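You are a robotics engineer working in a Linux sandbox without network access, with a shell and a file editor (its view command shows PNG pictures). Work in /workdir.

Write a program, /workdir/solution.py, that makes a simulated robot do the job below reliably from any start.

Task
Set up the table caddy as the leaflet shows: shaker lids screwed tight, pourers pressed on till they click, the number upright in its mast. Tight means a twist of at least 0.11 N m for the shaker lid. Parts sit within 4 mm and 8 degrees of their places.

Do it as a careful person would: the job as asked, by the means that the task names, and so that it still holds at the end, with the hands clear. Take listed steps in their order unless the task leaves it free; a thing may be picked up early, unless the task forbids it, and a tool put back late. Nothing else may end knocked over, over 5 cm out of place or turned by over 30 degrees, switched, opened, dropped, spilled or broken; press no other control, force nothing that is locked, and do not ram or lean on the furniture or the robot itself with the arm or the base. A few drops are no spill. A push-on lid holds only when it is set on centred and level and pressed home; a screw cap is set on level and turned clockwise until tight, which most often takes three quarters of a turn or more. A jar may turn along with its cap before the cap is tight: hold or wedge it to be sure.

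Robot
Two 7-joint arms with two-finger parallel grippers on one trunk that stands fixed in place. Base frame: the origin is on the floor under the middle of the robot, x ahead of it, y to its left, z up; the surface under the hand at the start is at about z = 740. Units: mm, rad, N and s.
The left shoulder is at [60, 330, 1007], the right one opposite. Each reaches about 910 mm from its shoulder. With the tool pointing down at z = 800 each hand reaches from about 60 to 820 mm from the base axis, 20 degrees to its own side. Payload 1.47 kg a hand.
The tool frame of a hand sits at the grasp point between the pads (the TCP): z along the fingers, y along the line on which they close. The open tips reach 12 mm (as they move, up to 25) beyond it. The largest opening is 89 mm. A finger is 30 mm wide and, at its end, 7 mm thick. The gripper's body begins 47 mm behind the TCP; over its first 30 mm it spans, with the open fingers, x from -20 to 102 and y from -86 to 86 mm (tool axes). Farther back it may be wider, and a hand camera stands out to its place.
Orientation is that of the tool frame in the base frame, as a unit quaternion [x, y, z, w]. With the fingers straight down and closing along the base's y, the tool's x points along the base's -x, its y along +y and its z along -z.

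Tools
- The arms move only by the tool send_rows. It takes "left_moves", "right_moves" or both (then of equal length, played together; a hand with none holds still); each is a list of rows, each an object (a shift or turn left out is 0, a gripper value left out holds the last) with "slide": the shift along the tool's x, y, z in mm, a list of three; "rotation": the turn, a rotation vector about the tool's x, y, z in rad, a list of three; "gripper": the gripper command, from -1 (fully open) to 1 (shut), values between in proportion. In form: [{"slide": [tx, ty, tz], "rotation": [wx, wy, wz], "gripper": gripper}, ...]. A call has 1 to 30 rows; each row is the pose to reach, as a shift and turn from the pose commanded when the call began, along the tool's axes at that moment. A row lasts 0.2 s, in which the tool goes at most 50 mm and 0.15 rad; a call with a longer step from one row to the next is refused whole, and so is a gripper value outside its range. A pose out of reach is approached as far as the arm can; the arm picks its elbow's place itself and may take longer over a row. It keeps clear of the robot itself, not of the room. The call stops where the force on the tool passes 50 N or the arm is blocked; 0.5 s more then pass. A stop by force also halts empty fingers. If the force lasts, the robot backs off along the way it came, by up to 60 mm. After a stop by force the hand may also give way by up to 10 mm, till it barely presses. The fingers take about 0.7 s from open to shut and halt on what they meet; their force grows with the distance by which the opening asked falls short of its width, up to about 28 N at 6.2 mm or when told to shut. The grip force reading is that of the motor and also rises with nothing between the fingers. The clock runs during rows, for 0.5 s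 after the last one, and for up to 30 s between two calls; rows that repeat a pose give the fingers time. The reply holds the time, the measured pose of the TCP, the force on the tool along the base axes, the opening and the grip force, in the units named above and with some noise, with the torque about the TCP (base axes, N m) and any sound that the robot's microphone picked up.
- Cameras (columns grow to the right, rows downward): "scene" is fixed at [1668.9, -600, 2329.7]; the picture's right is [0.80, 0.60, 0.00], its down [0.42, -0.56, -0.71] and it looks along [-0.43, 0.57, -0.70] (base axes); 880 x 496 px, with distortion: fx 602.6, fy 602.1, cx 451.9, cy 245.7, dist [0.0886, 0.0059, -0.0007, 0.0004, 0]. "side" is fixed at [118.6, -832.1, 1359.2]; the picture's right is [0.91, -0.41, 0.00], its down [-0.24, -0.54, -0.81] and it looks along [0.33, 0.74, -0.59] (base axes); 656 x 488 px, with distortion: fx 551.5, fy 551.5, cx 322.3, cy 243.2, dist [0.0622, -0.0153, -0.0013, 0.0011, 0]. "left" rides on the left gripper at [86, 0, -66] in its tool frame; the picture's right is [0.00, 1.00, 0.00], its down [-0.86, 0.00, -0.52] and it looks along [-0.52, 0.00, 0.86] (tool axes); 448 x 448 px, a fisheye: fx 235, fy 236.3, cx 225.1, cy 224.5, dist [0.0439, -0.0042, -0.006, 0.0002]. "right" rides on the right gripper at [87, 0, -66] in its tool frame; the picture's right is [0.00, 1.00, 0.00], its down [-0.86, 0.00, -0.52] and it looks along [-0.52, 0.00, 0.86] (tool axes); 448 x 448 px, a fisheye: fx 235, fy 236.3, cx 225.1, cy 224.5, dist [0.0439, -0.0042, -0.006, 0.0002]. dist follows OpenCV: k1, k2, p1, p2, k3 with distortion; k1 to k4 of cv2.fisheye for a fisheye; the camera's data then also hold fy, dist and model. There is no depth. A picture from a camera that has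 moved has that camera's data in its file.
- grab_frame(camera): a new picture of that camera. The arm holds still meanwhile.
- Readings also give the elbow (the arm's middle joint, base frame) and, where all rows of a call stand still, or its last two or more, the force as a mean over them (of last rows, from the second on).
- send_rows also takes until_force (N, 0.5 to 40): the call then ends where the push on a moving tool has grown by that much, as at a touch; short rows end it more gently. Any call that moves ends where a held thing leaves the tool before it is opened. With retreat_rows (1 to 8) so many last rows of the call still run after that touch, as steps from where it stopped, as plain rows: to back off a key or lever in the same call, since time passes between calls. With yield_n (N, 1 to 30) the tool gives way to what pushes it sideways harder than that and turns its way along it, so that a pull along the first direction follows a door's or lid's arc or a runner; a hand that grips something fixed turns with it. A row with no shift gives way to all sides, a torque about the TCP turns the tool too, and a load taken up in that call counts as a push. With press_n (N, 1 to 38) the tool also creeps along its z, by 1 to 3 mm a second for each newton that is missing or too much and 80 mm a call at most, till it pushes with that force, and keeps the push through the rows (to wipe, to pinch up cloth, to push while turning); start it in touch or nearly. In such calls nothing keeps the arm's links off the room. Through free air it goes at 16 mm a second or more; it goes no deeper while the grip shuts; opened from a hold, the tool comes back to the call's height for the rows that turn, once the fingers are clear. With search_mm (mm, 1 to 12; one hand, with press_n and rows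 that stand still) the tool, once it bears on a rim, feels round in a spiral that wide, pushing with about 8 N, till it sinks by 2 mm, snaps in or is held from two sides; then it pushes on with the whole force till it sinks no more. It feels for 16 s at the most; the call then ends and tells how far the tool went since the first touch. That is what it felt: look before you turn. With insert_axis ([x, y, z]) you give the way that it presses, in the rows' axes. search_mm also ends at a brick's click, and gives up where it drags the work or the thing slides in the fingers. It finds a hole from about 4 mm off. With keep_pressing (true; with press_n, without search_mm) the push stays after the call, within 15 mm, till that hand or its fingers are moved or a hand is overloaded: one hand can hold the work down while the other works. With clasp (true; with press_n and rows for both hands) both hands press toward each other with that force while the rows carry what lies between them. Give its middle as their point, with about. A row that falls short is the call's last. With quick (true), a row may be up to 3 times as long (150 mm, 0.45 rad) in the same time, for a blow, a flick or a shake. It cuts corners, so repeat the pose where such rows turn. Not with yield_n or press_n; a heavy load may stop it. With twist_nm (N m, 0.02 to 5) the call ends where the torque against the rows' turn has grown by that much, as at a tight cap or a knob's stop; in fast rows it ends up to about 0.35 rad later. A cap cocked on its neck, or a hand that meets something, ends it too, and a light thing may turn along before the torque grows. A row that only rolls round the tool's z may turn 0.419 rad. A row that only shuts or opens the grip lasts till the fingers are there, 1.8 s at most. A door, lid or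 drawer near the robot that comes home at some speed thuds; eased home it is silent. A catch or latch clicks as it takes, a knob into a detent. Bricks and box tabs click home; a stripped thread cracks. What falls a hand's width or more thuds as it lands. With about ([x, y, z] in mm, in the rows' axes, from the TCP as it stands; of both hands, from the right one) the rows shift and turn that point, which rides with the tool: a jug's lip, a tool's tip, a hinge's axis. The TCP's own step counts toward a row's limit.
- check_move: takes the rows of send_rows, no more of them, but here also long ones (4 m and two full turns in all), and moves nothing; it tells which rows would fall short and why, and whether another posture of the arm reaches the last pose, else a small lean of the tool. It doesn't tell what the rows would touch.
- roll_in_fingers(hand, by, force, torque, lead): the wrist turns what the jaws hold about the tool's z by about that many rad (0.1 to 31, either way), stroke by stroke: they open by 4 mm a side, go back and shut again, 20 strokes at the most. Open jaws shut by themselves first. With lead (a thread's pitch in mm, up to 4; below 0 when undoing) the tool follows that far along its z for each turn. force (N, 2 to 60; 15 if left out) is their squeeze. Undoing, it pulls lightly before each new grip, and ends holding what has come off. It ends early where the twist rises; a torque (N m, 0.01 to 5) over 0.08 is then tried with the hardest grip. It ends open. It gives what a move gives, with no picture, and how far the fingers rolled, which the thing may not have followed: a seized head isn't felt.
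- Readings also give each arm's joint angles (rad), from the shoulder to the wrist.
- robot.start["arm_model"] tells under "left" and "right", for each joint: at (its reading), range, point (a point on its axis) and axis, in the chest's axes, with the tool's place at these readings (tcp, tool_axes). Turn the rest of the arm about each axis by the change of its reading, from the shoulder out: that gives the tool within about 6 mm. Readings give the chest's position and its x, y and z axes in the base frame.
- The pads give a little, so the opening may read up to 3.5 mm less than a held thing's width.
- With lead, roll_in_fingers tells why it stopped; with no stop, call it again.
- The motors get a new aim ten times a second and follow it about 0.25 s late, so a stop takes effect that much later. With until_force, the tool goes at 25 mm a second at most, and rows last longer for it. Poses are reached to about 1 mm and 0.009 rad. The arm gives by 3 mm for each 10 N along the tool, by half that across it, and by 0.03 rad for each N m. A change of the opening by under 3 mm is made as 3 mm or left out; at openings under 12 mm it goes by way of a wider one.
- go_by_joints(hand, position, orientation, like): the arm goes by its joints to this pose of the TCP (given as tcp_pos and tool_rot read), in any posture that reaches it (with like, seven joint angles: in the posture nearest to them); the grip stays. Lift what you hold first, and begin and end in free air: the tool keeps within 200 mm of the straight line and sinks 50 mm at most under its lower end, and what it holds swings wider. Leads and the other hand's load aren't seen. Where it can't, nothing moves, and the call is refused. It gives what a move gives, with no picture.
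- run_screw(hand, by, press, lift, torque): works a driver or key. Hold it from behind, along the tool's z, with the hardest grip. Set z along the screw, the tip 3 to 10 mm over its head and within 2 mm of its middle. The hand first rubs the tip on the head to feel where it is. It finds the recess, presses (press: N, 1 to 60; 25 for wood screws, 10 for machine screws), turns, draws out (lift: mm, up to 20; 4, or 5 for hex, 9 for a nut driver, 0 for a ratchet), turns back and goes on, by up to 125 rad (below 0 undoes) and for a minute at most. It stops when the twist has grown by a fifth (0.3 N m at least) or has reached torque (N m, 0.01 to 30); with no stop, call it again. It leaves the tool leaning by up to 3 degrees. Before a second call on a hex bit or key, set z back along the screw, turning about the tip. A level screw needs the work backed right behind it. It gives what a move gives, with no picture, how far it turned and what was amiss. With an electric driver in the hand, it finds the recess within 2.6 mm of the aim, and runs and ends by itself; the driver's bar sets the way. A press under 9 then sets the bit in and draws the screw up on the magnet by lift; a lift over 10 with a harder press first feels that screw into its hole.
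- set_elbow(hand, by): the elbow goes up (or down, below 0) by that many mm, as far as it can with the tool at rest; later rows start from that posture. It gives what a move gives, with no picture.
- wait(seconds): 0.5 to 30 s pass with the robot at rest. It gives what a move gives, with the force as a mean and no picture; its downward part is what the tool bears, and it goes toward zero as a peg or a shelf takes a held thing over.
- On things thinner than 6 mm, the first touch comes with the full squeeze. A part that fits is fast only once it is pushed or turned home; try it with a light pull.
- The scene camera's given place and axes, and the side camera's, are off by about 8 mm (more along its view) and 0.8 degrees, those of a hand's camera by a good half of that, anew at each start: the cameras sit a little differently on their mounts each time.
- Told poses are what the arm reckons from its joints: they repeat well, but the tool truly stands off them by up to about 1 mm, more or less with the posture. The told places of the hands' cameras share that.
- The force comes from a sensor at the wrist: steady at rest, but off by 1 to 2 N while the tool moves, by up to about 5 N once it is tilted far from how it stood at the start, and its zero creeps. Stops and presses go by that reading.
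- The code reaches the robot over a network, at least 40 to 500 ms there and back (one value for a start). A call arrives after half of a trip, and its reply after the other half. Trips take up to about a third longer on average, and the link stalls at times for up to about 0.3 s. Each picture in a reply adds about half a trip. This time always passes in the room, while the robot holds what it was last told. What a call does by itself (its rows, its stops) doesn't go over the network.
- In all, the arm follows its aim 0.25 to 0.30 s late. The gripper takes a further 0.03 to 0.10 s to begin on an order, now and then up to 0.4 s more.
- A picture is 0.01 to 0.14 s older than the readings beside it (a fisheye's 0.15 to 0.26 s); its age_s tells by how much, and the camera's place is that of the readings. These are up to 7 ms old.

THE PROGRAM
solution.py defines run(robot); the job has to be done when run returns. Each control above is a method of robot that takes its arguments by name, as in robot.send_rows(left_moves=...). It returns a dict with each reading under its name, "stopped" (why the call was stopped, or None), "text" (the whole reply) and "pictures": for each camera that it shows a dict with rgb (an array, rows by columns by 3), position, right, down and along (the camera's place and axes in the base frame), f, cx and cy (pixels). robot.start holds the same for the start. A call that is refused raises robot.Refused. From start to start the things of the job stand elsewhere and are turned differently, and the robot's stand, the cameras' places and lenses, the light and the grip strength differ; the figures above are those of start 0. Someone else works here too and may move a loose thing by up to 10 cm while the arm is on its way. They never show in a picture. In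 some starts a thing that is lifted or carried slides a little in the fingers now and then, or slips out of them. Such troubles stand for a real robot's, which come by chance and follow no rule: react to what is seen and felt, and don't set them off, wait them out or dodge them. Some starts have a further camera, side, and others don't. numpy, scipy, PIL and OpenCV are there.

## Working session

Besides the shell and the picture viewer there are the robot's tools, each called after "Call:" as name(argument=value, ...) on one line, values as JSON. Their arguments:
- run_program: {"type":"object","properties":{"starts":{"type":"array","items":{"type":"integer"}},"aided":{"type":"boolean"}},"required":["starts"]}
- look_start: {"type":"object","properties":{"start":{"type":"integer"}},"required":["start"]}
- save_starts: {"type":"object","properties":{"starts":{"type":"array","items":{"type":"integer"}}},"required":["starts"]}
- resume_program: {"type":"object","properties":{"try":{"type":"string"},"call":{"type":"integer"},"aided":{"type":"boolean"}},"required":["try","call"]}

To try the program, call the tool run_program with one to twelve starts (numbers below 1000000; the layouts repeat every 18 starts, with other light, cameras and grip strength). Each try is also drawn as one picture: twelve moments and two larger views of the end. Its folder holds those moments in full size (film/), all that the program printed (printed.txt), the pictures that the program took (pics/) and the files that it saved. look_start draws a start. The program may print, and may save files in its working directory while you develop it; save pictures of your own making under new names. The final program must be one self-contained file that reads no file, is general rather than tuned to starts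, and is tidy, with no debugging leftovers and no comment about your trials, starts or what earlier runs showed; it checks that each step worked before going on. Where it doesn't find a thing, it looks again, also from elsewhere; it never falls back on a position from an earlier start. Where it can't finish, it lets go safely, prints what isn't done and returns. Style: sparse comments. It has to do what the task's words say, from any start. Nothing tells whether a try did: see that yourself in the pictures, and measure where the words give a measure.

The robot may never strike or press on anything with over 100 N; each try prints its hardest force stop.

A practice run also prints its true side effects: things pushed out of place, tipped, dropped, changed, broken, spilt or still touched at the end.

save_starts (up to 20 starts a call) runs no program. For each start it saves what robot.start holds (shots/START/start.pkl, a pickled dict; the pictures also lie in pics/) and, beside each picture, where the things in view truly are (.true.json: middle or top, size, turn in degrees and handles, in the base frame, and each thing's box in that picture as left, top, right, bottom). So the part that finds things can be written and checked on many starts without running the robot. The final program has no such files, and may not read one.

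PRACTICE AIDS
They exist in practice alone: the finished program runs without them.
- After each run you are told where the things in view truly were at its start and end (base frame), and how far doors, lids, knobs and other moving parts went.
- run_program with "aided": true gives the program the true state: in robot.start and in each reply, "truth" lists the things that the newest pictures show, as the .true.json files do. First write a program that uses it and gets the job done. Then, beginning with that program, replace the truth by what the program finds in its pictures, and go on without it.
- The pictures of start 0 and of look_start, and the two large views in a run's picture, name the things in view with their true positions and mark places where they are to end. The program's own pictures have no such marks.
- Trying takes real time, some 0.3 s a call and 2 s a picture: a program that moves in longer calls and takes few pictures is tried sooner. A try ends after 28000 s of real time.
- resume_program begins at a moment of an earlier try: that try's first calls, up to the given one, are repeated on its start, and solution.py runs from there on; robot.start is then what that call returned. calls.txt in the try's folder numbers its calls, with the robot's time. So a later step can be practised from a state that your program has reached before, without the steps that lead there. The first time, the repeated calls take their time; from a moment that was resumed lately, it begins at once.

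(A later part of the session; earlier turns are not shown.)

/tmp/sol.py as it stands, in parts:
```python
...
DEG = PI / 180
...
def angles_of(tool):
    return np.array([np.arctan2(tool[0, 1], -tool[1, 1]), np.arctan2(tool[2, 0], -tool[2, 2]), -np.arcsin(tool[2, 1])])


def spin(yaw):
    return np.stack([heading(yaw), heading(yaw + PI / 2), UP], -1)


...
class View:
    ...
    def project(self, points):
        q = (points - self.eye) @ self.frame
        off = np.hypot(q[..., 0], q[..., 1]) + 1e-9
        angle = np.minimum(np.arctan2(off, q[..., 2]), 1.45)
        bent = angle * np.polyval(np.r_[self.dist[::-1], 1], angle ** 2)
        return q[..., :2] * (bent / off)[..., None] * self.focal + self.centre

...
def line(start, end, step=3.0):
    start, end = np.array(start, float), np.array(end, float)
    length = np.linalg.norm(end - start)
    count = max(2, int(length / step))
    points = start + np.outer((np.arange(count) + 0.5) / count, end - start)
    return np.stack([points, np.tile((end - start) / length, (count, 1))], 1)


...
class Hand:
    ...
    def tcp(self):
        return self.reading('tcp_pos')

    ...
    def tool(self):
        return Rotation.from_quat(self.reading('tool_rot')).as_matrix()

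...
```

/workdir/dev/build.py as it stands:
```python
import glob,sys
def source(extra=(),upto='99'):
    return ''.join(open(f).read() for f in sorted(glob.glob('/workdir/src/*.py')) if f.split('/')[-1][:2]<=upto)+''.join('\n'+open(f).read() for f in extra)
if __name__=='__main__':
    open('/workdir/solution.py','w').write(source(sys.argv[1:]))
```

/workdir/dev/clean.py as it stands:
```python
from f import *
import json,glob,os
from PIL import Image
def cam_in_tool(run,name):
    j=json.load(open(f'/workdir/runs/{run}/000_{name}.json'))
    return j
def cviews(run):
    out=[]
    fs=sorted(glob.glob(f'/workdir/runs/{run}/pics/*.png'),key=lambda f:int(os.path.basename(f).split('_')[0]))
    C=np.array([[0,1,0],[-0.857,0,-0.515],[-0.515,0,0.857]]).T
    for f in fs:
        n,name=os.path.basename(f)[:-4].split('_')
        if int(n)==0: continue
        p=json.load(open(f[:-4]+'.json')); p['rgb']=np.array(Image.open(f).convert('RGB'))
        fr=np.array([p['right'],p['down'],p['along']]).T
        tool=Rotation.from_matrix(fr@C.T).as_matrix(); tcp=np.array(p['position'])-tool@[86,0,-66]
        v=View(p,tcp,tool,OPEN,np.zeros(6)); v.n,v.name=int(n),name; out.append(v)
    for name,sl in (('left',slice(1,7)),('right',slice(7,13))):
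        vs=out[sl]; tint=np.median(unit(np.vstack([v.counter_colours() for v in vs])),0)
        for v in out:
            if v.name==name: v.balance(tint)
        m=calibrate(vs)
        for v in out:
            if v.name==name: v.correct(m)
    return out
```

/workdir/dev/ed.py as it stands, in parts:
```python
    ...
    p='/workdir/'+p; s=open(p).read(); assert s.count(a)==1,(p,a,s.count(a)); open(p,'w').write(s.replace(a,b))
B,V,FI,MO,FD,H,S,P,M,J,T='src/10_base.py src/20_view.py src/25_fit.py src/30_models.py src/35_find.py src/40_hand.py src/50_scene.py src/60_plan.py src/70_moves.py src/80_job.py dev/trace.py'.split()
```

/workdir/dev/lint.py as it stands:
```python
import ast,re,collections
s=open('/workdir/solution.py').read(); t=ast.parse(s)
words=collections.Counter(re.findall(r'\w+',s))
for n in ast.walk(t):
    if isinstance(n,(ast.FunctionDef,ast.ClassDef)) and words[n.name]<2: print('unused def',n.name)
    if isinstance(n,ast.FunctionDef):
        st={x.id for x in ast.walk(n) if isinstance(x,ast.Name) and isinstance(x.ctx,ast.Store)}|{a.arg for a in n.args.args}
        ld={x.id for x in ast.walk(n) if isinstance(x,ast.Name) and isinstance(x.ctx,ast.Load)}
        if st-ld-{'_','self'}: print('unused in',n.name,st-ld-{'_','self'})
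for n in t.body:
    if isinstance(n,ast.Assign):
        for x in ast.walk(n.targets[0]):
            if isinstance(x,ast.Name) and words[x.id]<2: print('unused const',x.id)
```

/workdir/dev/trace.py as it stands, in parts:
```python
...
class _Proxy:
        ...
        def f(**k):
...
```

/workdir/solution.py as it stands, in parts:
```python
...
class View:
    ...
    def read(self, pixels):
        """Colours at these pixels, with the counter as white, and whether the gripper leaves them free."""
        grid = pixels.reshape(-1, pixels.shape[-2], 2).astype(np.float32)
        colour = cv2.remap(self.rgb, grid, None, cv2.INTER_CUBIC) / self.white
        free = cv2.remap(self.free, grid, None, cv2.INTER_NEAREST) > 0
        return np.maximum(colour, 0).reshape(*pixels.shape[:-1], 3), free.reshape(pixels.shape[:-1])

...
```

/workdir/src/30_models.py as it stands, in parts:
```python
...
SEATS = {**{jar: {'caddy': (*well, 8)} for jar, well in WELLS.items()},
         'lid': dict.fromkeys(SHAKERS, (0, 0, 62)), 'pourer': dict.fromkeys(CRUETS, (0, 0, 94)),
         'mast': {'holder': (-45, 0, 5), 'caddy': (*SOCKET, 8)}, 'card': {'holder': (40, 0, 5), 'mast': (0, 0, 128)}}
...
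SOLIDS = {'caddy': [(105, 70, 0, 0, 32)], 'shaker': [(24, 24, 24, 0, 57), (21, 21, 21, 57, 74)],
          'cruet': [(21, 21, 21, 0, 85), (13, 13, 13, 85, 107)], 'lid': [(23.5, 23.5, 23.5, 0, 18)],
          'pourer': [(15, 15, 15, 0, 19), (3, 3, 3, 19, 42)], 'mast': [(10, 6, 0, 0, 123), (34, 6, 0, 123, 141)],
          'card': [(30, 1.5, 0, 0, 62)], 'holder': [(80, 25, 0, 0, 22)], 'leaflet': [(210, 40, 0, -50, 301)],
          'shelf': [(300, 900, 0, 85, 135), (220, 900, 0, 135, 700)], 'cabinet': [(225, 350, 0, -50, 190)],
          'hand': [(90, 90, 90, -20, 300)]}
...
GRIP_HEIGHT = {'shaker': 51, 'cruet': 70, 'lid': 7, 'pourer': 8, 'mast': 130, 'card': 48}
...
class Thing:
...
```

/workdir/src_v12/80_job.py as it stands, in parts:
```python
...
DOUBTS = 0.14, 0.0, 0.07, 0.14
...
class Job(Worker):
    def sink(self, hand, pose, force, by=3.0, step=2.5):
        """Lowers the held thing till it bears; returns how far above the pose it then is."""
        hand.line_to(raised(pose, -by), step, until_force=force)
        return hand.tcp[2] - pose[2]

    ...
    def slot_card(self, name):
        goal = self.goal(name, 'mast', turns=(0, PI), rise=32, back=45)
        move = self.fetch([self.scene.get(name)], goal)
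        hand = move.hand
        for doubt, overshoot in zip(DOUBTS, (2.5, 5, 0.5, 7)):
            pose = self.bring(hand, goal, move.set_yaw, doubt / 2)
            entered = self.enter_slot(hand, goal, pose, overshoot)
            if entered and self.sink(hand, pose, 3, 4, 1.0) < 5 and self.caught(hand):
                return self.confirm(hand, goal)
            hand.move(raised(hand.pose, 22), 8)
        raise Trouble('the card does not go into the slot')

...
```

```bash
cd /workdir && python3 dev/build.py && python3 dev/lint.py; awk 'length>120{print FILENAME": "FNR}' solution.py; rm -rf src_v13; cp -r src src_v13; ls runs/074_start212/pics | grep png | sort -n | awk -F_ '$1>700' | tr '\n' ' '; cat mont.py | head -20
```

```text
unused in leaflet_shape {'eye'}
unused def run
701_right.png 704_right.png 726_right.png 737_right.png 748_right.png 751_right.png 763_right.png 767_right.png 778_right.png 800_right.png 804_right.png 807_right.png 810_right.png 834_left.png 838_left.png 841_left.png 845_left.png 850_left.png 855_left.png 858_left.png 869_right.png 872_right.png 876_right.png 881_right.png 887_right.png 890_right.png 896_right.png 899_right.png 927_left.png 930_left.png 939_left.png 943_left.png 946_left.png 950_left.png 955_left.png 960_left.png 963_left.png 975_right.png 978_right.png 982_right.png 987_right.png 992_right.png 995_right.png 1005_right.png 1008_right.png 1036_left.png 1039_left.png 1049_left.png 1053_left.png 1056_left.png 1060_left.png 1065_left.png 1070_left.png 1073_left.png 1084_right.png 1087_right.png 1091_right.png 1096_right.png 1101_right.png 1104_right.png 1110_right.png 1113_right.png 1127_right.png 1130_right.png 1154_left.png 1157_left.png 1164_left.png 1179_left.png 1194_right.png 1197_right.png 1200_right.png import sys,cv2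,numpy as np
# mont.py out scale cols files...
out,sc,cols=sys.argv[1],float(sys.argv[2]),int(sys.argv[3])
ims=[]
for f in sys.argv[4:]:
    im=cv2.imread(f)
    if im.shape[0]==448 and im.shape[1]==448: im=np.ascontiguousarray(im[::-1,::-1])
    im=cv2.resize(im,None,fx=sc,fy=sc,interpolation=cv2.INTER_CUBIC if sc>1 else cv2.INTER_AREA)
    cv2.putText(im,f.split('/')[-1],(4,14),0,.5,(0,255,255),1)
    ims.append(im)
H=max(i.shape[0] for i in ims);W=max(i.shape[1] for i in ims)
ims=[cv2.copyMakeBorder(i,0,H-i.shape[0],0,W-i.shape[1],cv2.BORDER_CONSTANT) for i in ims]
while len(ims)%cols: ims.append(np.zeros_like(ims[0]))
cv2.imwrite(out,np.vstack([np.hstack(ims[i:i+cols]) for i in range(0,len(ims),cols)]))
```

```bash
cd /workdir && P=runs/074_start212/pics; python3 mont.py v/a.png 0.72 4 $P/748_right.png $P/751_right.png $P/763_right.png $P/767_right.png $P/778_right.png $P/800_right.png $P/804_right.png $P/807_right.png $P/810_right.png $P/896_right.png $P/927_left.png $P/1036_left.png
```

```text
(no output)
```

View /workdir/v/a.png

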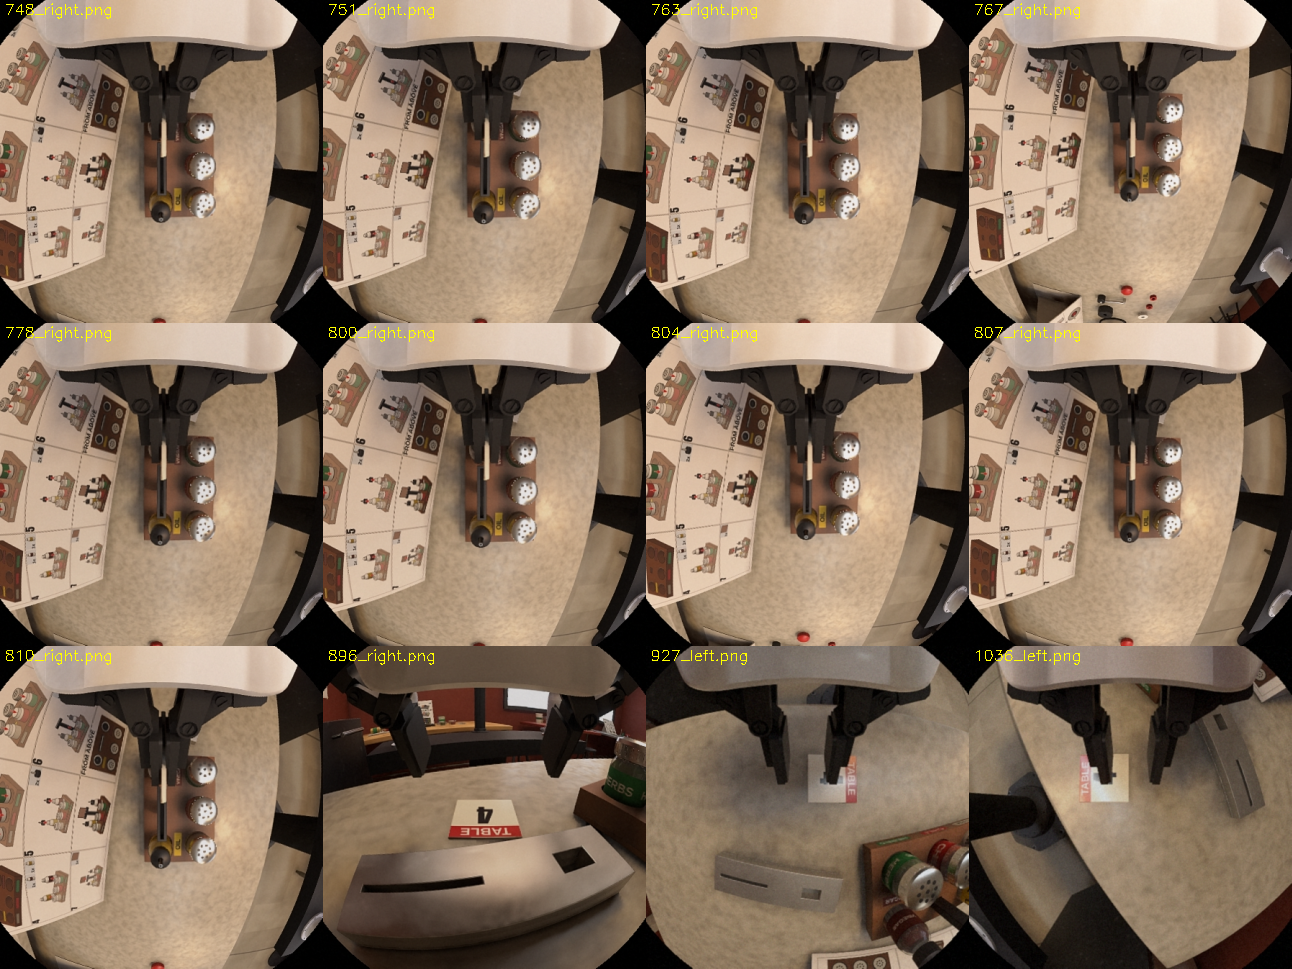

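```bash
cd /workdir && awk 'NR>=575 && NR<=790' runs/074_start212/calls.txt | awk '{ if ($4=="grab_frame") printf "\n[%s LOOK] ",$1; else printf "%s%.1f ",substr($4,1,1),$2-p; p=$2}'; P=runs/074_start212/pics; python3 - <<'EOF'
import cv2,numpy as np
ims=[]
for n in (690,693,701,704,726,737,748,751,763,767,778,800,804,807,810):
    im=cv2.imread(f'/workdir/runs/074_start212/pics/{n}_right.png')
    if im is None: continue
    im=np.ascontiguousarray(im[::-1,::-1])[150:310,195:255]
    im=cv2.resize(im,None,fx=3,fy=3,interpolation=cv2.INTER_CUBIC); im=(255*(im/255.)**0.6).astype(np.uint8)
    cv2.putText(im,str(n),(4,14),0,.5,(0,255,255),1); ims.append(im)
while len(ims)%7: ims.append(ims[0]*0)
cv2.imwrite('/workdir/v/a.png',np.vstack([np.hstack(ims[i:i+7]) for i in range(0,len(ims),7)]))
EOF
ls $P | grep png | sort -n | awk -F_ '$1>650 && $1<705' | tr '\n' ' '
```

```text
s1109.8 s1.4 s1.5 s1.5 s1.5 s1.5 s1.4 s1.5 s1.5 s1.5 s1.5 s1.5 s1.6 s2.1 s1.5 s1.6 g1.9 g1.9 g1.6 s2.5 
[595 LOOK] s1.7 s2.7 
[598 LOOK] s1.7 s1.9 s2.0 g1.4 g2.1 s4.7 
[605 LOOK] s2.1 s4.7 s1.3 s1.5 s1.5 
[611 LOOK] s1.8 s1.3 s2.1 
[615 LOOK] s1.8 s1.7 g1.6 g2.2 g1.3 s3.5 
[622 LOOK] s1.8 s2.7 
[625 LOOK] s1.7 s1.9 s2.0 g1.4 g1.7 
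[631 LOOK] s2.7 s1.7 s1.8 s4.4 s5.2 s1.9 s2.1 s1.9 s1.6 g1.3 
[642 LOOK] s2.2 g1.3 
[645 LOOK] s2.7 s1.7 s1.9 s3.8 s1.7 s1.9 s3.5 s1.7 s1.9 s3.4 s1.6 s1.9 s3.8 s1.7 s1.9 s3.7 s1.9 s1.5 g1.4 s1.8 
[666 LOOK] s2.6 s1.7 s1.9 s4.3 s5.3 s1.9 s2.0 s1.9 s1.6 g1.3 
[677 LOOK] s2.7 s1.7 s1.9 s4.2 s5.4 s3.1 s2.3 s1.9 s1.5 g1.3 
[688 LOOK] g1.9 s1.9 
[691 LOOK] s2.7 s1.7 s1.8 s4.1 s5.3 s2.2 s2.2 s1.9 s1.5 g1.3 
[702 LOOK] s2.1 g1.2 s1.7 
[706 LOOK] s2.7 s1.7 s1.8 s4.5 s5.3 s2.7 s1.8 s1.8 s1.6 g2.0 
[717 LOOK] s3.4 s1.7 s1.9 s4.1 s1.7 s1.8 s3.8 s1.7 s1.9 s3.8 s1.7 s1.9 s4.1 s1.8 s1.9 s4.1 s1.9 s1.5 g1.3 s1.7 
[738 LOOK] s2.2 g1.1 s1.5 
[742 LOOK] s2.1 g1.1 
[745 LOOK] g1.8 s2.0 
[748 LOOK] s2.6 g2.1 g1.9 g2.5 g1.8 g1.6 g1.4 s1.7 s5.3 s1.4 s1.5 s1.3 s2.1 s1.7 g2.0 g1.9 g1.9 g1.7 g2.3 g1.3 g1.5 s2.3 
[771 LOOK] s2.6 g1.4 s3.2 
[775 LOOK] s1.6 g2.0 
[778 LOOK] g2.1 g1.8 s1.7 
[782 LOOK] s1.6 g1.8 g1.7 g1.8 
[787 LOOK] g2.0 g1.7 g1.5 652_right.png 656_right.png 663_right.png 669_right.png 673_right.png 680_right.png 683_right.png 689_right.png 701_right.png 704_right.png [ WARN:0@0.008] global loadsave.cpp:275 findDecoder imread_('/workdir/runs/074_start212/pics/690_right.png'): can't open/read file: check file path/integrity
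[ WARN:0@0.008] global loadsave.cpp:275 findDecoder imread_('/workdir/runs/074_start212/pics/693_right.png'): can't open/read file: check file path/integrity
```

View /workdir/v/a.png

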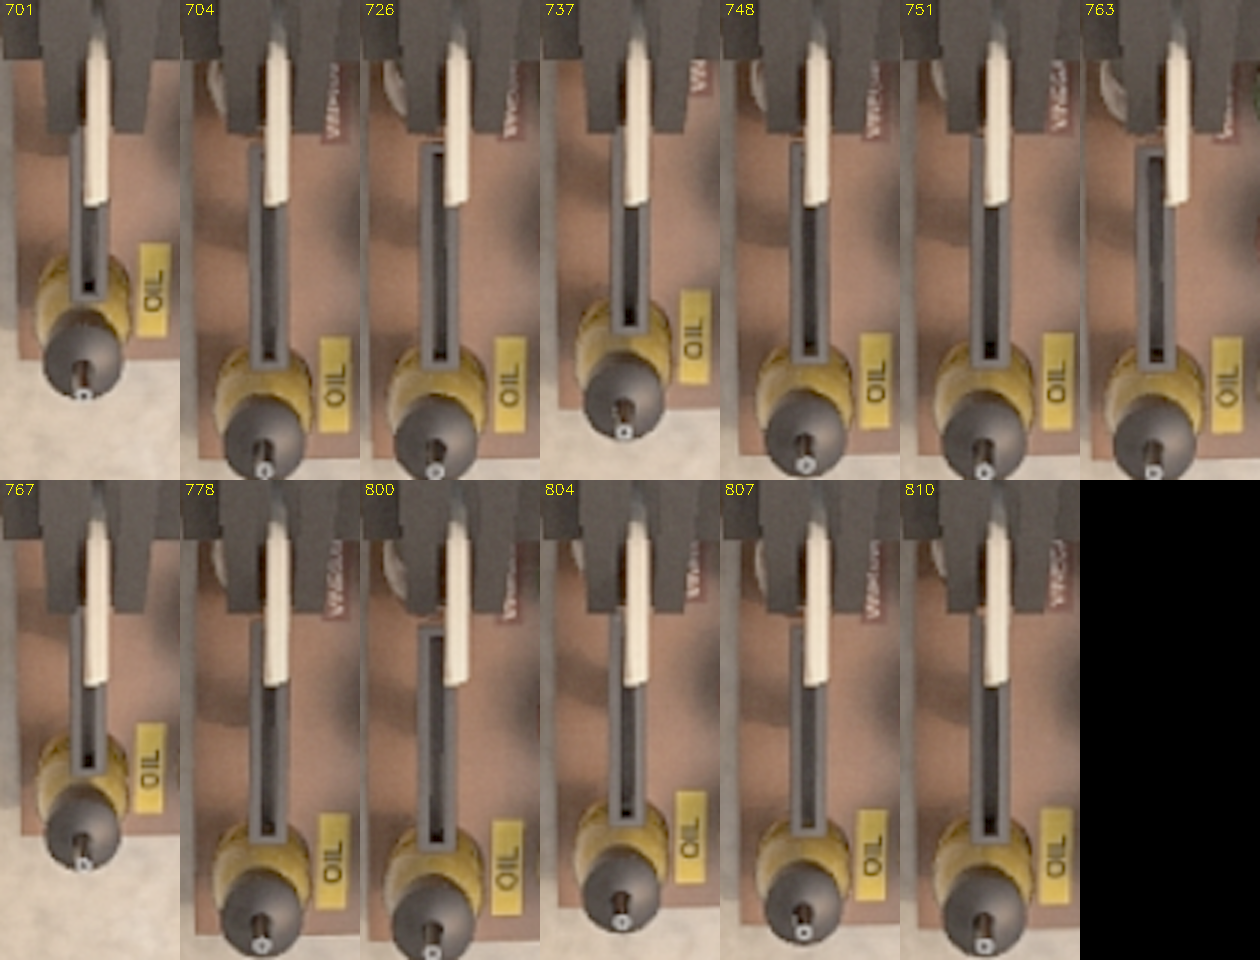

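```bash
cd /workdir/dev && cat > /tmp/w.py <<'EOF'
from clean import *
V={v.n:v for v in cviews('074_start212')}
g=V[683]; card=Thing('card','card',np.array([654,-300,745.]),spin(-99*DEG))
hold=((card.position-g.tcp)@g.tool, g.tool.T@card.frame); print(hold[0],np.degrees(angles_of(g.tool)))
hold[0][1]=0
ims=[]
for n in 680,683,689,701,704,778,810:
    v=V[n]; p,f=(v.tcp+v.tool@hold[0],v.tool@hold[1]) if n>683 else (card.position,card.frame)
    print(n,v.tcp.round(1),np.degrees(angles_of(v.tool)).round(1),p.round(1))
    im=cv2.resize(v.rgb.astype(np.uint8),None,fx=4,fy=4,interpolation=cv2.INTER_CUBIC)[...,::-1].copy()
    for k,c in enumerate([(-30,0,0),(30,0,0),(30,0,62),(-30,0,62)]):
        u=((v.project(p+f@c)+.5)*4).astype(int); cv2.line(im,(u[0]+15,u[1]),(u[0]+50,u[1]),(0,0,255) if c[2] else (0,255,0),1)
    for x in -31,31:
        u=((v.project(np.array([699,-31,889.])+spin(-82*DEG)@[x,0,0])+.5)*4).astype(int); cv2.line(im,(u[0]-60,u[1]),(u[0]-25,u[1]),(255,255,0),1)
    im=np.ascontiguousarray(im[::-1,::-1])[4*90:4*310,4*203:4*247]; cv2.putText(im,str(n),(4,14),0,.5,(0,255,255),1); ims.append(im)
cv2.imwrite('/workdir/v/a.png',np.hstack(ims))
print(SEATS['card'],SEATS['mast'],SOLIDS['mast'],SOLIDS['card'],GRIP_HEIGHT)
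EOF
PYTHONPATH=.:$PYTHONPATH python3 /tmp/w.py; grep -n "def card_shape" -A12 ../src/30_models.py
```

```text
[-26.64   1.24  52.76] [79.86 31.82 -0.  ]
680 [ 651.6 -305.3  849.4] [80.8 31.8 -0.1] [ 654. -300.  745.]
683 [ 651.9 -304.9  803.9] [79.9 31.8 -0. ] [ 654. -300.  745.]
689 [706.5 -81.8 989.2] [97.9 31.9  0.3] [705.5 -76.6 930.4]
701 [706.5 -82.8 985.1] [98.5 43.4 -0.1] [704.1 -66.  928.5]
704 [705.7 -81.4 994.5] [97.9 31.7  0.1] [704.9 -76.4 935.7]
778 [707.1 -80.3 995.2] [99.  31.9  0.1] [706.1 -75.1 936.3]
810 [707.  -81.4 988.9] [98.5 33.2  0. ] [706.  -74.9 930.1]
{'holder': (40, 0, 5), 'mast': (0, 0, 128)} {'holder': (-45, 0, 5), 'caddy': (0, 37, 8)} [(10, 6, 0, 0, 123), (34, 6, 0, 123, 141)] [(30, 1.5, 0, 0, 62)] {'shaker': 51, 'cruet': 70, 'lid': 7, 'pourer': 8, 'mast': 130, 'card': 48}
107:def card_shape(eye):
108-    return np.vstack([silhouette(block(60, 3, 0, 62), eye), *end_edges(eye, 30, 2, (0, 62))])
109-
110-
111-def holder_shape(eye):
112-    return np.vstack([oblong(160, 50, 22, step=4), facing(oblong(160, 50, step=8), eye)])
113-
114-
115-def standing(z, yaw=0.0):
116-    return lambda v: (np.array([v[0], v[1], z]), spin(v[2] if len(v) > 2 else yaw))
117-
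118-
119-def resting(kind, pitch=0, floor=TABLE):
```

View /workdir/v/a.png

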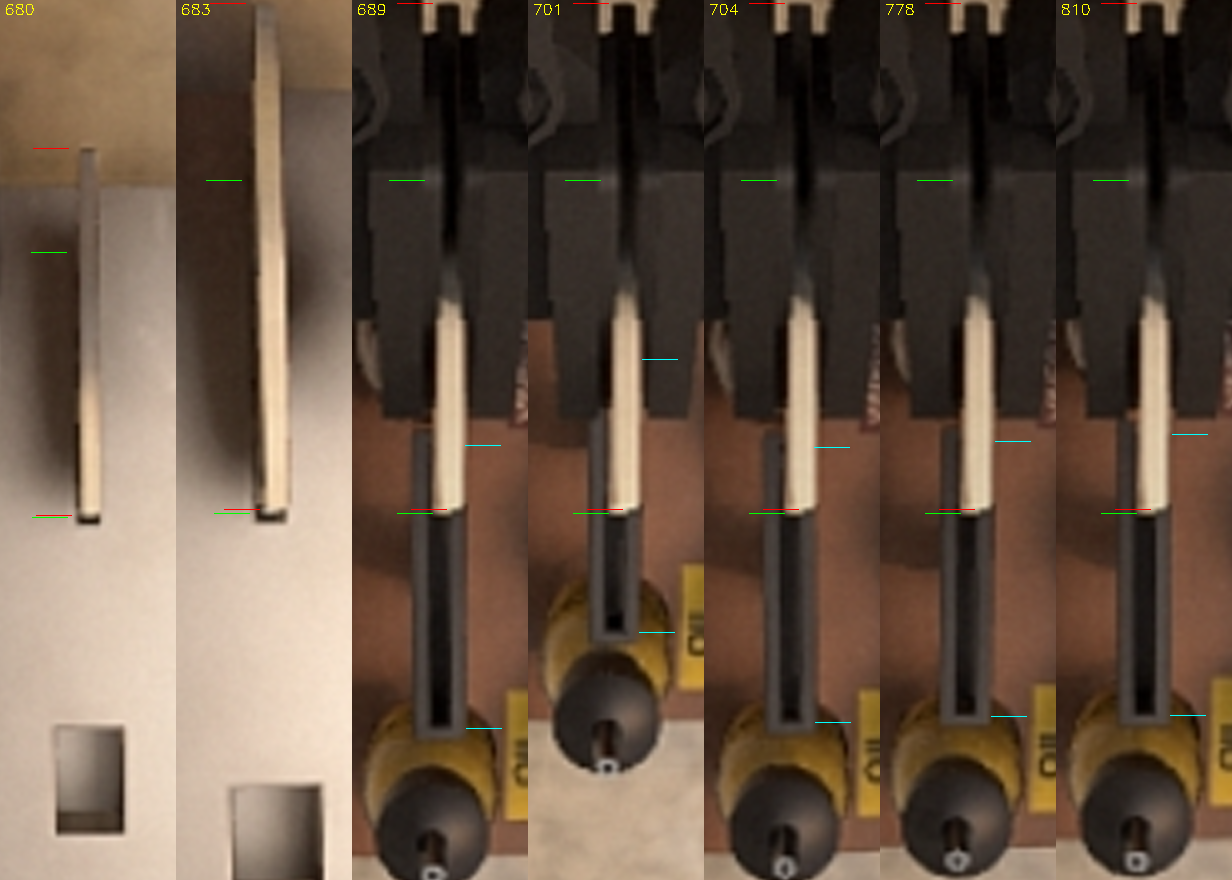

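```bash
cd /workdir && python3 - <<'EOF'
def rep(p,a,b):
    s=open(p).read(); assert s.count(a)==1,(p,a,s.count(a)); open(p,'w').write(s.replace(a,b))
J='src/80_job.py'
rep(J,"for doubt, overshoot in zip(DOUBTS, (2.5, 5, 0.5, 7)):","for doubt, overshoot, slack in zip(DOUBTS, (2.5, 5, 0.5, 7), (5, 9, 9, 9)):")
rep(J,"self.sink(hand, pose, 3, 4, 1.0) < 5 and","self.sink(hand, pose, 3, 4, 1.0) < slack and")
EOF
python3 dev/build.py && python3 dev/lint.py; awk 'length>120{print FILENAME": "FNR}' solution.py; rm -rf src_v13; cp -r src src_v13; cp solution.py /workdir/dev/solution_v13.py; sed -n 1,30p solution.py; grep -n "open(\|pickle\|truth\|print(" solution.py; grep -n "#" solution.py | grep -v "\-\-\-\-"
```

```text
unused in leaflet_shape {'eye'}
unused def run
"""Sets up the table caddy: shakers, lids, cruets, pourers, mast and number card.

Lengths are in mm, angles in rad.  A tool pose is (x, y, z, yaw, lean): yaw is the way in which the
hand camera stands out and lean tips the fingers toward that side.  The jaws close level, unless a
sixth value banks the tool.
"""
from dataclasses import dataclass, replace
from itertools import cycle, product

import cv2
import numpy as np
from scipy import ndimage
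from scipy.optimize import least_squares
from scipy.spatial.transform import Rotation

PI = np.pi
DEG = PI / 180
TABLE = 740.0
COUNTER, BACK = ((190, 980), (-720, 480)), ((480, 1000), (-400, 450))
OPEN = 88.8
UP = np.array([0.0, 0.0, 1.0])
YAWS = np.arange(-180, 180, 10) * DEG


class Trouble(Exception):
    """A step did not work out and may be tried again."""


class Lost(Trouble):
    def __init__(self, thing):
588:def shows_print(view, card):
604:        return kind if any(shows_print(view, found) for view in nearest_views(views, found.position)) else None
2138:            print('Trouble:', trouble)
2162:            print('Not done:', '; '.join([title for title, _, _ in self.steps()] + ['final check']))
318:# Where a part can sit: on what, and where its foot then is.
448:# Upright prisms in a thing's own axes: half length, half width, corner radius, bottom, top.
457:# How a part can rest: the angle of its axis from the upright in degrees, and the height of its foot then.
1219:        # Leaving the height free takes up what is left of the camera's error.
1780:        # A pourer that meets the counter with its open end first rocks over onto its spout.
1840:        # How high the mast sits in the fingers is hard to see, so its socket is felt.
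grep: warning: stray \ before -
grep: warning: stray \ before -
grep: warning: stray \ before -
```

Call:
run_program(starts=[219,220,221,222,223,224,225,226])

```text
start 219: the program ran to its end; ended at 996 s after 596 calls; force stops 0; side effects: none; picture: runs/077_start219/film.png
truly, at the start (base frame, mm): table caddy middle [498.0, -47.0, 756.0], turned 88.0 degrees; cheese shaker middle [489.0, 168.0, 777.0], turned 15.0 degrees; chili shaker middle [412.0, 196.0, 777.0], turned -75.0 degrees; herb shaker middle [283.0, 123.0, 777.0], turned 125.0 degrees; oil cruet middle [359.0, 62.0, 793.0], turned 22.0 degrees; vinegar cruet middle [310.0, 210.0, 793.0], turned 14.0 degrees; number mast middle [505.0, -220.0, 815.0], turned -90.0 degrees; table number card middle [505.0, -305.0, 776.0], turned -90.0 degrees; shaker lid middle [330.0, -438.0, 749.0], turned -76.0 degrees; shaker lid middle [376.0, -269.0, 749.0], turned 50.0 degrees; shaker lid middle [328.0, -32.0, 749.0], turned 146.0 degrees; pourer middle [270.0, -279.0, 755.0], turned -43.0 degrees; pourer middle [627.0, -269.0, 755.0], turned 25.0 degrees; number holder middle [505.0, -265.0, 751.0], turned -90.0 degrees; caddy leaflet middle [688.0, 18.0, 873.0], turned -91.0 degrees
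truly, at the end (base frame, mm): table caddy middle [497.0, -47.0, 756.0], turned 88.0 degrees; cheese shaker middle [532.0, -117.0, 785.0], turned -14.0 degrees; chili shaker middle [533.0, -49.0, 785.0], turned -104.0 degrees; herb shaker middle [533.0, 19.0, 785.0], turned 50.0 degrees; oil cruet middle [458.0, -114.0, 801.0], turned 21.0 degrees; vinegar cruet middle [463.0, 23.0, 801.0], turned 14.0 degrees; number mast middle [461.0, -46.0, 818.0], turned -92.0 degrees; table number card middle [460.0, -47.0, 907.0], turned -92.0 degrees; shaker lid middle [533.0, 19.0, 819.0], turned -176.0 degrees; shaker lid middle [532.0, -117.0, 819.0], turned -179.0 degrees; shaker lid middle [533.0, -49.0, 819.0], turned -43.0 degrees; pourer middle [458.0, -114.0, 863.0], turned 129.0 degrees; pourer middle [463.0, 23.0, 863.0], turned 147.0 degrees; portion collar middle [340.0, 480.0, 746.0], turned -90.0 degrees; portion collar middle [340.0, 545.0, 746.0], turned -90.0 degrees; pump knob middle [440.0, 435.0, 751.0], turned -90.0 degrees

start 220: the program ran to its end; ended at 1223 s after 627 calls; force stops 0; side effects: none; picture: runs/077_start220/film.png
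truly, at the start (base frame, mm): table caddy middle [419.0, -40.0, 756.0], turned -150.0 degrees; cheese shaker middle [293.0, 213.0, 777.0], turned 8.0 degrees; chili shaker middle [376.0, 371.0, 777.0], turned -93.0 degrees; herb shaker middle [448.0, 259.0, 777.0], turned 90.0 degrees; oil cruet middle [361.0, 131.0, 793.0], turned -132.0 degrees; vinegar cruet middle [508.0, 146.0, 793.0], turned 117.0 degrees; number mast middle [430.0, -216.0, 815.0], turned -80.0 degrees; table number card middle [444.0, -300.0, 776.0], turned -80.0 degrees; shaker lid middle [300.0, -250.0, 749.0], turned 151.0 degrees; shaker lid middle [420.0, -445.0, 749.0], turned 55.0 degrees; shaker lid middle [630.0, -216.0, 749.0], turned -75.0 degrees; pourer middle [525.0, -316.0, 755.0], turned -115.0 degrees; pourer middle [303.0, -398.0, 755.0], turned -170.0 degrees; caddy leaflet middle [678.0, 62.0, 873.0], turned -88.0 degrees; number holder middle [437.0, -260.0, 751.0], turned -80.0 degrees
truly, at the end (base frame, mm): table caddy middle [420.0, -41.0, 756.0], turned -150.0 degrees; cheese shaker middle [463.0, 24.0, 785.0], turned -71.0 degrees; chili shaker middle [403.0, -12.0, 785.0], turned -141.0 degrees; herb shaker middle [344.0, -45.0, 785.0], turned 85.0 degrees; oil cruet middle [498.0, -39.0, 801.0], turned -131.0 degrees; vinegar cruet middle [380.0, -106.0, 801.0], turned 117.0 degrees; number mast middle [439.0, -73.0, 818.0], turned -150.0 degrees; table number card middle [439.0, -76.0, 907.0], turned -150.0 degrees; shaker lid middle [463.0, 24.0, 819.0], turned -80.0 degrees; shaker lid middle [344.0, -45.0, 819.0], turned -54.0 degrees; shaker lid middle [403.0, -12.0, 819.0], turned -174.0 degrees; pourer middle [498.0, -39.0, 863.0], turned -79.0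 degrees; pourer middle [380.0, -106.0, 863.0], turned 102.0 degrees; portion collar middle [340.0, 480.0, 746.0], turned -90.0 degrees; portion collar middle [340.0, 545.0, 746.0], turned -90.0 degrees; pump knob middle [440.0, 435.0, 751.0], turned -90.0 degrees

start 221: the program ran to its end; ended at 1249 s after 635 calls; force stops 0; side effects: none; picture: runs/077_start221/film.png
truly, at the start (base frame, mm): table caddy middle [529.0, -35.0, 756.0], turned -5.0 degrees; cheese shaker middle [465.0, 223.0, 777.0], turned 91.0 degrees; chili shaker middle [600.0, 302.0, 777.0], turned -168.0 degrees; herb shaker middle [455.0, 112.0, 777.0], turned -141.0 degrees; oil cruet middle [364.0, 71.0, 793.0], turned -53.0 degrees; vinegar cruet middle [615.0, 152.0, 793.0], turned 76.0 degrees; number mast middle [619.0, -264.0, 815.0], turned -84.0 degrees; table number card middle [628.0, -348.0, 776.0], turned -84.0 degrees; shaker lid middle [411.0, -302.0, 749.0], turned -172.0 degrees; shaker lid middle [720.0, -290.0, 749.0], turned 153.0 degrees; shaker lid middle [413.0, -388.0, 749.0], turned 9.0 degrees; pourer middle [427.0, -187.0, 755.0], turned 160.0 degrees; pourer middle [487.0, -321.0, 755.0], turned -170.0 degrees; number holder middle [623.0, -308.0, 751.0], turned -84.0 degrees; caddy leaflet middle [779.0, -11.0, 873.0], turned -90.0 degrees
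truly, at the end (base frame, mm): table caddy middle [529.0, -33.0, 756.0], turned -5.0 degrees; cheese shaker middle [458.0, -61.0, 785.0], turned 71.0 degrees; chili shaker middle [526.0, -67.0, 785.0], turned -173.0 degrees; herb shaker middle [594.0, -73.0, 785.0], turned -153.0 degrees; oil cruet middle [465.0, 11.0, 801.0], turned -53.0 degrees; vinegar cruet middle [601.0, -2.0, 801.0], turned 75.0 degrees; number mast middle [533.0, 3.0, 818.0], turned -5.0 degrees; table number card middle [532.0, 3.0, 907.0], turned -6.0 degrees; shaker lid middle [594.0, -73.0, 819.0], turned 19.0 degrees; shaker lid middle [458.0, -61.0, 819.0], turned 53.0 degrees; shaker lid middle [526.0, -67.0, 819.0], turned -113.0 degrees; pourer middle [601.0, -2.0, 863.0], turned 122.0 degrees; pourer middle [465.0, 11.0, 863.0], turned 101.0 degrees; portion collar middle [440.0, 480.0, 746.0], turned -90.0 degrees; portion collar middle [440.0, 545.0, 746.0], turned -90.0 degrees; guide bush middle [450.0, 620.0, 747.0], turned -90.0 degrees

start 222: the program ran to its end; ended at 1118 s after 624 calls; force stops 0; side effects: none; picture: runs/077_start222/film.png
truly, at the start (base frame, mm): table caddy middle [641.0, -28.0, 756.0], turned -88.0 degrees; cheese shaker middle [436.0, 6.0, 777.0], turned -124.0 degrees; chili shaker middle [651.0, 210.0, 777.0], turned -128.0 degrees; herb shaker middle [488.0, 218.0, 777.0], turned -85.0 degrees; oil cruet middle [484.0, 112.0, 793.0], turned 174.0 degrees; vinegar cruet middle [627.0, 303.0, 793.0], turned 180.0 degrees; number mast middle [697.0, -199.0, 815.0], turned -98.0 degrees; table number card middle [685.0, -283.0, 776.0], turned -98.0 degrees; shaker lid middle [578.0, -369.0, 749.0], turned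 10.0 degrees; shaker lid middle [474.0, -254.0, 749.0], turned -98.0 degrees; shaker lid middle [471.0, -138.0, 749.0], turned 103.0 degrees; pourer middle [403.0, -180.0, 755.0], turned 169.0 degrees; pourer middle [554.0, -276.0, 755.0], turned -174.0 degrees; pump knob middle [590.0, 435.0, 751.0], turned -90.0 degrees; number holder middle [691.0, -244.0, 751.0], turned -98.0 degrees
truly, at the end (base frame, mm): table caddy middle [645.0, -28.0, 756.0], turned -88.0 degrees; cheese shaker middle [608.0, 39.0, 785.0], turned -147.0 degrees; chili shaker middle [610.0, -28.0, 785.0], turned 118.0 degrees; herb shaker middle [612.0, -97.0, 785.0], turned 169.0 degrees; oil cruet middle [680.0, 42.0, 801.0], turned 124.0 degrees; vinegar cruet middle [685.0, -94.0, 801.0], turned -111.0 degrees; number mast middle [682.0, -26.0, 818.0], turned -88.0 degrees; table number card middle [682.0, -25.0, 907.0], turned -88.0 degrees; shaker lid middle [610.0, -28.0, 819.0], turned 122.0 degrees; shaker lid middle [612.0, -97.0, 819.0], turned 70.0 degrees; shaker lid middle [608.0, 39.0, 819.0], turned -30.0 degrees; pourer middle [685.0, -94.0, 863.0], turned 134.0 degrees; pourer middle [680.0, 42.0, 863.0], turned 79.0 degrees; portion collar middle [490.0, 480.0, 746.0], turned -90.0 degrees; portion collar middle [490.0, 545.0, 746.0], turned -90.0 degrees; guide bush middle [500.0, 620.0, 747.0], turned -90.0 degrees

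start 223: the program ran to its end; ended at 1184 s after 709 calls; force stops 0; side effects: none; picture: runs/077_start223/film.png
truly, at the start (base frame, mm): table caddy middle [555.0, 10.0, 756.0], turned 152.0 degrees; cheese shaker middle [512.0, 208.0, 777.0], turned 1.0 degrees; chili shaker middle [686.0, 284.0, 777.0], turned -38.0 degrees; herb shaker middle [658.0, 205.0, 777.0], turned -74.0 degrees; oil cruet middle [737.0, 82.0, 793.0], turned -31.0 degrees; vinegar cruet middle [741.0, -21.0, 793.0], turned 54.0 degrees; number mast middle [716.0, -255.0, 815.0], turned -91.0 degrees; table number card middle [715.0, -340.0, 776.0], turned -91.0 degrees; shaker lid middle [619.0, -186.0, 749.0], turned -92.0 degrees; shaker lid middle [849.0, -277.0, 749.0], turned -2.0 degrees; shaker lid middle [697.0, -474.0, 749.0], turned 106.0 degrees; pourer middle [604.0, -290.0, 755.0], turned -43.0 degrees; pourer middle [478.0, -166.0, 755.0], turned -38.0 degrees; pump knob middle [640.0, 435.0, 751.0], turned -90.0 degrees; portion collar middle [540.0, 480.0, 746.0], turned -90.0 degrees
truly, at the end (base frame, mm): table caddy middle [553.0, 9.0, 756.0], turned 151.0 degrees; cheese shaker middle [629.0, 8.0, 785.0], turned 160.0 degrees; chili shaker middle [569.0, 38.0, 785.0], turned -85.0 degrees; herb shaker middle [512.0, 72.0, 785.0], turned 117.0 degrees; oil cruet middle [596.0, -56.0, 801.0], turned -102.0 degrees; vinegar cruet middle [476.0, 9.0, 801.0], turned -12.0 degrees; number mast middle [535.0, -24.0, 818.0], turned -29.0 degrees; table number card middle [535.0, -24.0, 907.0], turned -29.0 degrees; shaker lid middle [629.0, 8.0, 819.0], turned -123.0 degrees; shaker lid middle [512.0, 72.0, 819.0], turned -24.0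 degrees; shaker lid middle [569.0, 38.0, 819.0], turned -132.0 degrees; pourer middle [476.0, 9.0, 863.0], turned 140.0 degrees; pourer middle [596.0, -56.0, 863.0], turned -78.0 degrees; portion collar middle [540.0, 480.0, 746.0], turned -90.0 degrees; portion collar middle [540.0, 545.0, 746.0], turned -90.0 degrees; guide bush middle [550.0, 620.0, 747.0], turned -90.0 degrees
Trouble: the lid is not where it was

start 224: the program ran to its end; ended at 1141 s after 693 calls; force stops 0; side effects: none; picture: runs/077_start224/film.png
truly, at the start (base frame, mm): table caddy middle [644.0, 13.0, 756.0], turned -176.0 degrees; cheese shaker middle [494.0, 170.0, 777.0], turned 57.0 degrees; chili shaker middle [741.0, 277.0, 777.0], turned -10.0 degrees; herb shaker middle [595.0, 196.0, 777.0], turned 107.0 degrees; oil cruet middle [564.0, 320.0, 793.0], turned -176.0 degrees; vinegar cruet middle [760.0, 164.0, 793.0], turned 6.0 degrees; number mast middle [738.0, -148.0, 815.0], turned -110.0 degrees; table number card middle [708.0, -227.0, 776.0], turned -110.0 degrees; shaker lid middle [557.0, -333.0, 749.0], turned 17.0 degrees; shaker lid middle [669.0, -414.0, 749.0], turned -80.0 degrees; shaker lid middle [470.0, -65.0, 749.0], turned 7.0 degrees; pourer middle [521.0, -448.0, 755.0], turned 137.0 degrees; pourer middle [569.0, -165.0, 755.0], turned 63.0 degrees; number holder middle [722.0, -190.0, 751.0], turned -110.0 degrees
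truly, at the end (base frame, mm): table caddy middle [644.0, 11.0, 756.0], turned -178.0 degrees; cheese shaker middle [709.0, 48.0, 785.0], turned -10.0 degrees; chili shaker middle [643.0, 47.0, 785.0], turned -10.0 degrees; herb shaker middle [575.0, 44.0, 785.0], turned 101.0 degrees; oil cruet middle [715.0, -24.0, 801.0], turned -167.0 degrees; vinegar cruet middle [579.0, -28.0, 801.0], turned -54.0 degrees; number mast middle [645.0, -26.0, 818.0], turned -178.0 degrees; table number card middle [645.0, -28.0, 907.0], turned -178.0 degrees; shaker lid middle [575.0, 44.0, 819.0], turned -167.0 degrees; shaker lid middle [643.0, 47.0, 819.0], turned 86.0 degrees; shaker lid middle [709.0, 48.0, 819.0], turned 114.0 degrees; pourer middle [579.0, -28.0, 863.0], turned -74.0 degrees; pourer middle [715.0, -24.0, 863.0], turned -150.0 degrees; portion collar middle [540.0, 480.0, 746.0], turned -90.0 degrees; portion collar middle [540.0, 545.0, 746.0], turned -90.0 degrees; guide bush middle [550.0, 620.0, 747.0], turned -90.0 degrees
Trouble: the cheese is not where it was

start 225: the program ran to its end; ended at 1231 s after 669 calls; force stops 0; side effects: none; picture: runs/077_start225/film.png
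truly, at the start (base frame, mm): table caddy middle [672.0, -42.0, 756.0], turned -91.0 degrees; cheese shaker middle [481.0, 7.0, 777.0], turned 160.0 degrees; chili shaker middle [585.0, 366.0, 777.0], turned 129.0 degrees; herb shaker middle [715.0, 173.0, 777.0], turned -41.0 degrees; oil cruet middle [793.0, 273.0, 793.0], turned 173.0 degrees; vinegar cruet middle [592.0, 150.0, 793.0], turned 120.0 degrees; number mast middle [638.0, -214.0, 815.0], turned -88.0 degrees; table number card middle [642.0, -299.0, 776.0], turned -88.0 degrees; shaker lid middle [512.0, -441.0, 749.0], turned 38.0 degrees; shaker lid middle [620.0, -447.0, 749.0], turned -30.0 degrees; shaker lid middle [810.0, -284.0, 749.0], turned 9.0 degrees; pourer middle [541.0, -158.0, 755.0], turned 162.0 degrees; pourer middle [547.0, -239.0, 755.0], turned 55.0 degrees; number holder middle [640.0, -259.0, 751.0], turned -88.0 degrees
truly, at the end (base frame, mm): table caddy middle [672.0, -41.0, 756.0], turned -91.0 degrees; cheese shaker middle [638.0, 28.0, 785.0], turned -26.0 degrees; chili shaker middle [638.0, -41.0, 785.0], turned 120.0 degrees; herb shaker middle [636.0, -110.0, 785.0], turned 100.0 degrees; oil cruet middle [710.0, 26.0, 801.0], turned 173.0 degrees; vinegar cruet middle [709.0, -110.0, 801.0], turned 80.0 degrees; number mast middle [709.0, -42.0, 818.0], turned -91.0 degrees; table number card middle [711.0, -42.0, 907.0], turned -91.0 degrees; shaker lid middle [638.0, -41.0, 819.0], turned -104.0 degrees; shaker lid middle [638.0, 28.0, 819.0], turned 36.0 degrees; shaker lid middle [636.0, -110.0, 819.0], turned -71.0 degrees; pourer middle [709.0, -110.0, 863.0], turned -83.0 degrees; pourer middle [710.0, 26.0, 863.0], turned 97.0 degrees; portion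 collar middle [540.0, 480.0, 746.0], turned -90.0 degrees; portion collar middle [540.0, 545.0, 746.0], turned -90.0 degrees; guide bush middle [550.0, 620.0, 747.0], turned -90.0 degrees

start 226: the program ran to its end; ended at 1344 s after 664 calls; force stops 0; side effects: none; picture: runs/077_start226/film.png
truly, at the start (base frame, mm): table caddy middle [513.0, -77.0, 756.0], turned -157.0 degrees; cheese shaker middle [473.0, 332.0, 777.0], turned -149.0 degrees; chili shaker middle [523.0, 191.0, 777.0], turned 154.0 degrees; herb shaker middle [636.0, 86.0, 777.0], turned 25.0 degrees; oil cruet middle [514.0, 109.0, 793.0], turned -145.0 degrees; vinegar cruet middle [445.0, 207.0, 793.0], turned -121.0 degrees; number mast middle [683.0, -138.0, 815.0], turned -92.0 degrees; table number card middle [680.0, -223.0, 776.0], turned -92.0 degrees; shaker lid middle [548.0, -379.0, 749.0], turned 23.0 degrees; shaker lid middle [472.0, -324.0, 749.0], turned -179.0 degrees; shaker lid middle [591.0, -281.0, 749.0], turned 152.0 degrees; pourer middle [499.0, -231.0, 755.0], turned -21.0 degrees; pourer middle [385.0, -238.0, 755.0], turned -159.0 degrees; caddy leaflet middle [843.0, 24.0, 873.0], turned -91.0 degrees; number holder middle [681.0, -183.0, 751.0], turned -92.0 degrees
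truly, at the end (base frame, mm): table caddy middle [514.0, -79.0, 756.0], turned -156.0 degrees; cheese shaker middle [563.0, -20.0, 785.0], turned -173.0 degrees; chili shaker middle [499.0, -47.0, 785.0], turned -171.0 degrees; herb shaker middle [437.0, -75.0, 785.0], turned 9.0 degrees; oil cruet middle [593.0, -85.0, 801.0], turned -126.0 degrees; vinegar cruet middle [468.0, -140.0, 801.0], turned -122.0 degrees; number mast middle [529.0, -113.0, 818.0], turned -156.0 degrees; table number card middle [529.0, -113.0, 907.0], turned -156.0 degrees; shaker lid middle [499.0, -47.0, 819.0], turned 179.0 degrees; shaker lid middle [437.0, -75.0, 819.0], turned 14.0 degrees; shaker lid middle [563.0, -20.0, 819.0], turned -38.0 degrees; pourer middle [593.0, -85.0, 863.0], turned 117.0 degrees; pourer middle [468.0, -140.0, 863.0], turned -80.0 degrees; portion collar middle [490.0, 480.0, 746.0], turned -90.0 degrees; portion collar middle [490.0, 545.0, 746.0], turned -90.0 degrees; guide bush middle [500.0, 620.0, 747.0], turned -90.0 degrees
Trouble: the cheese is not where it was
```

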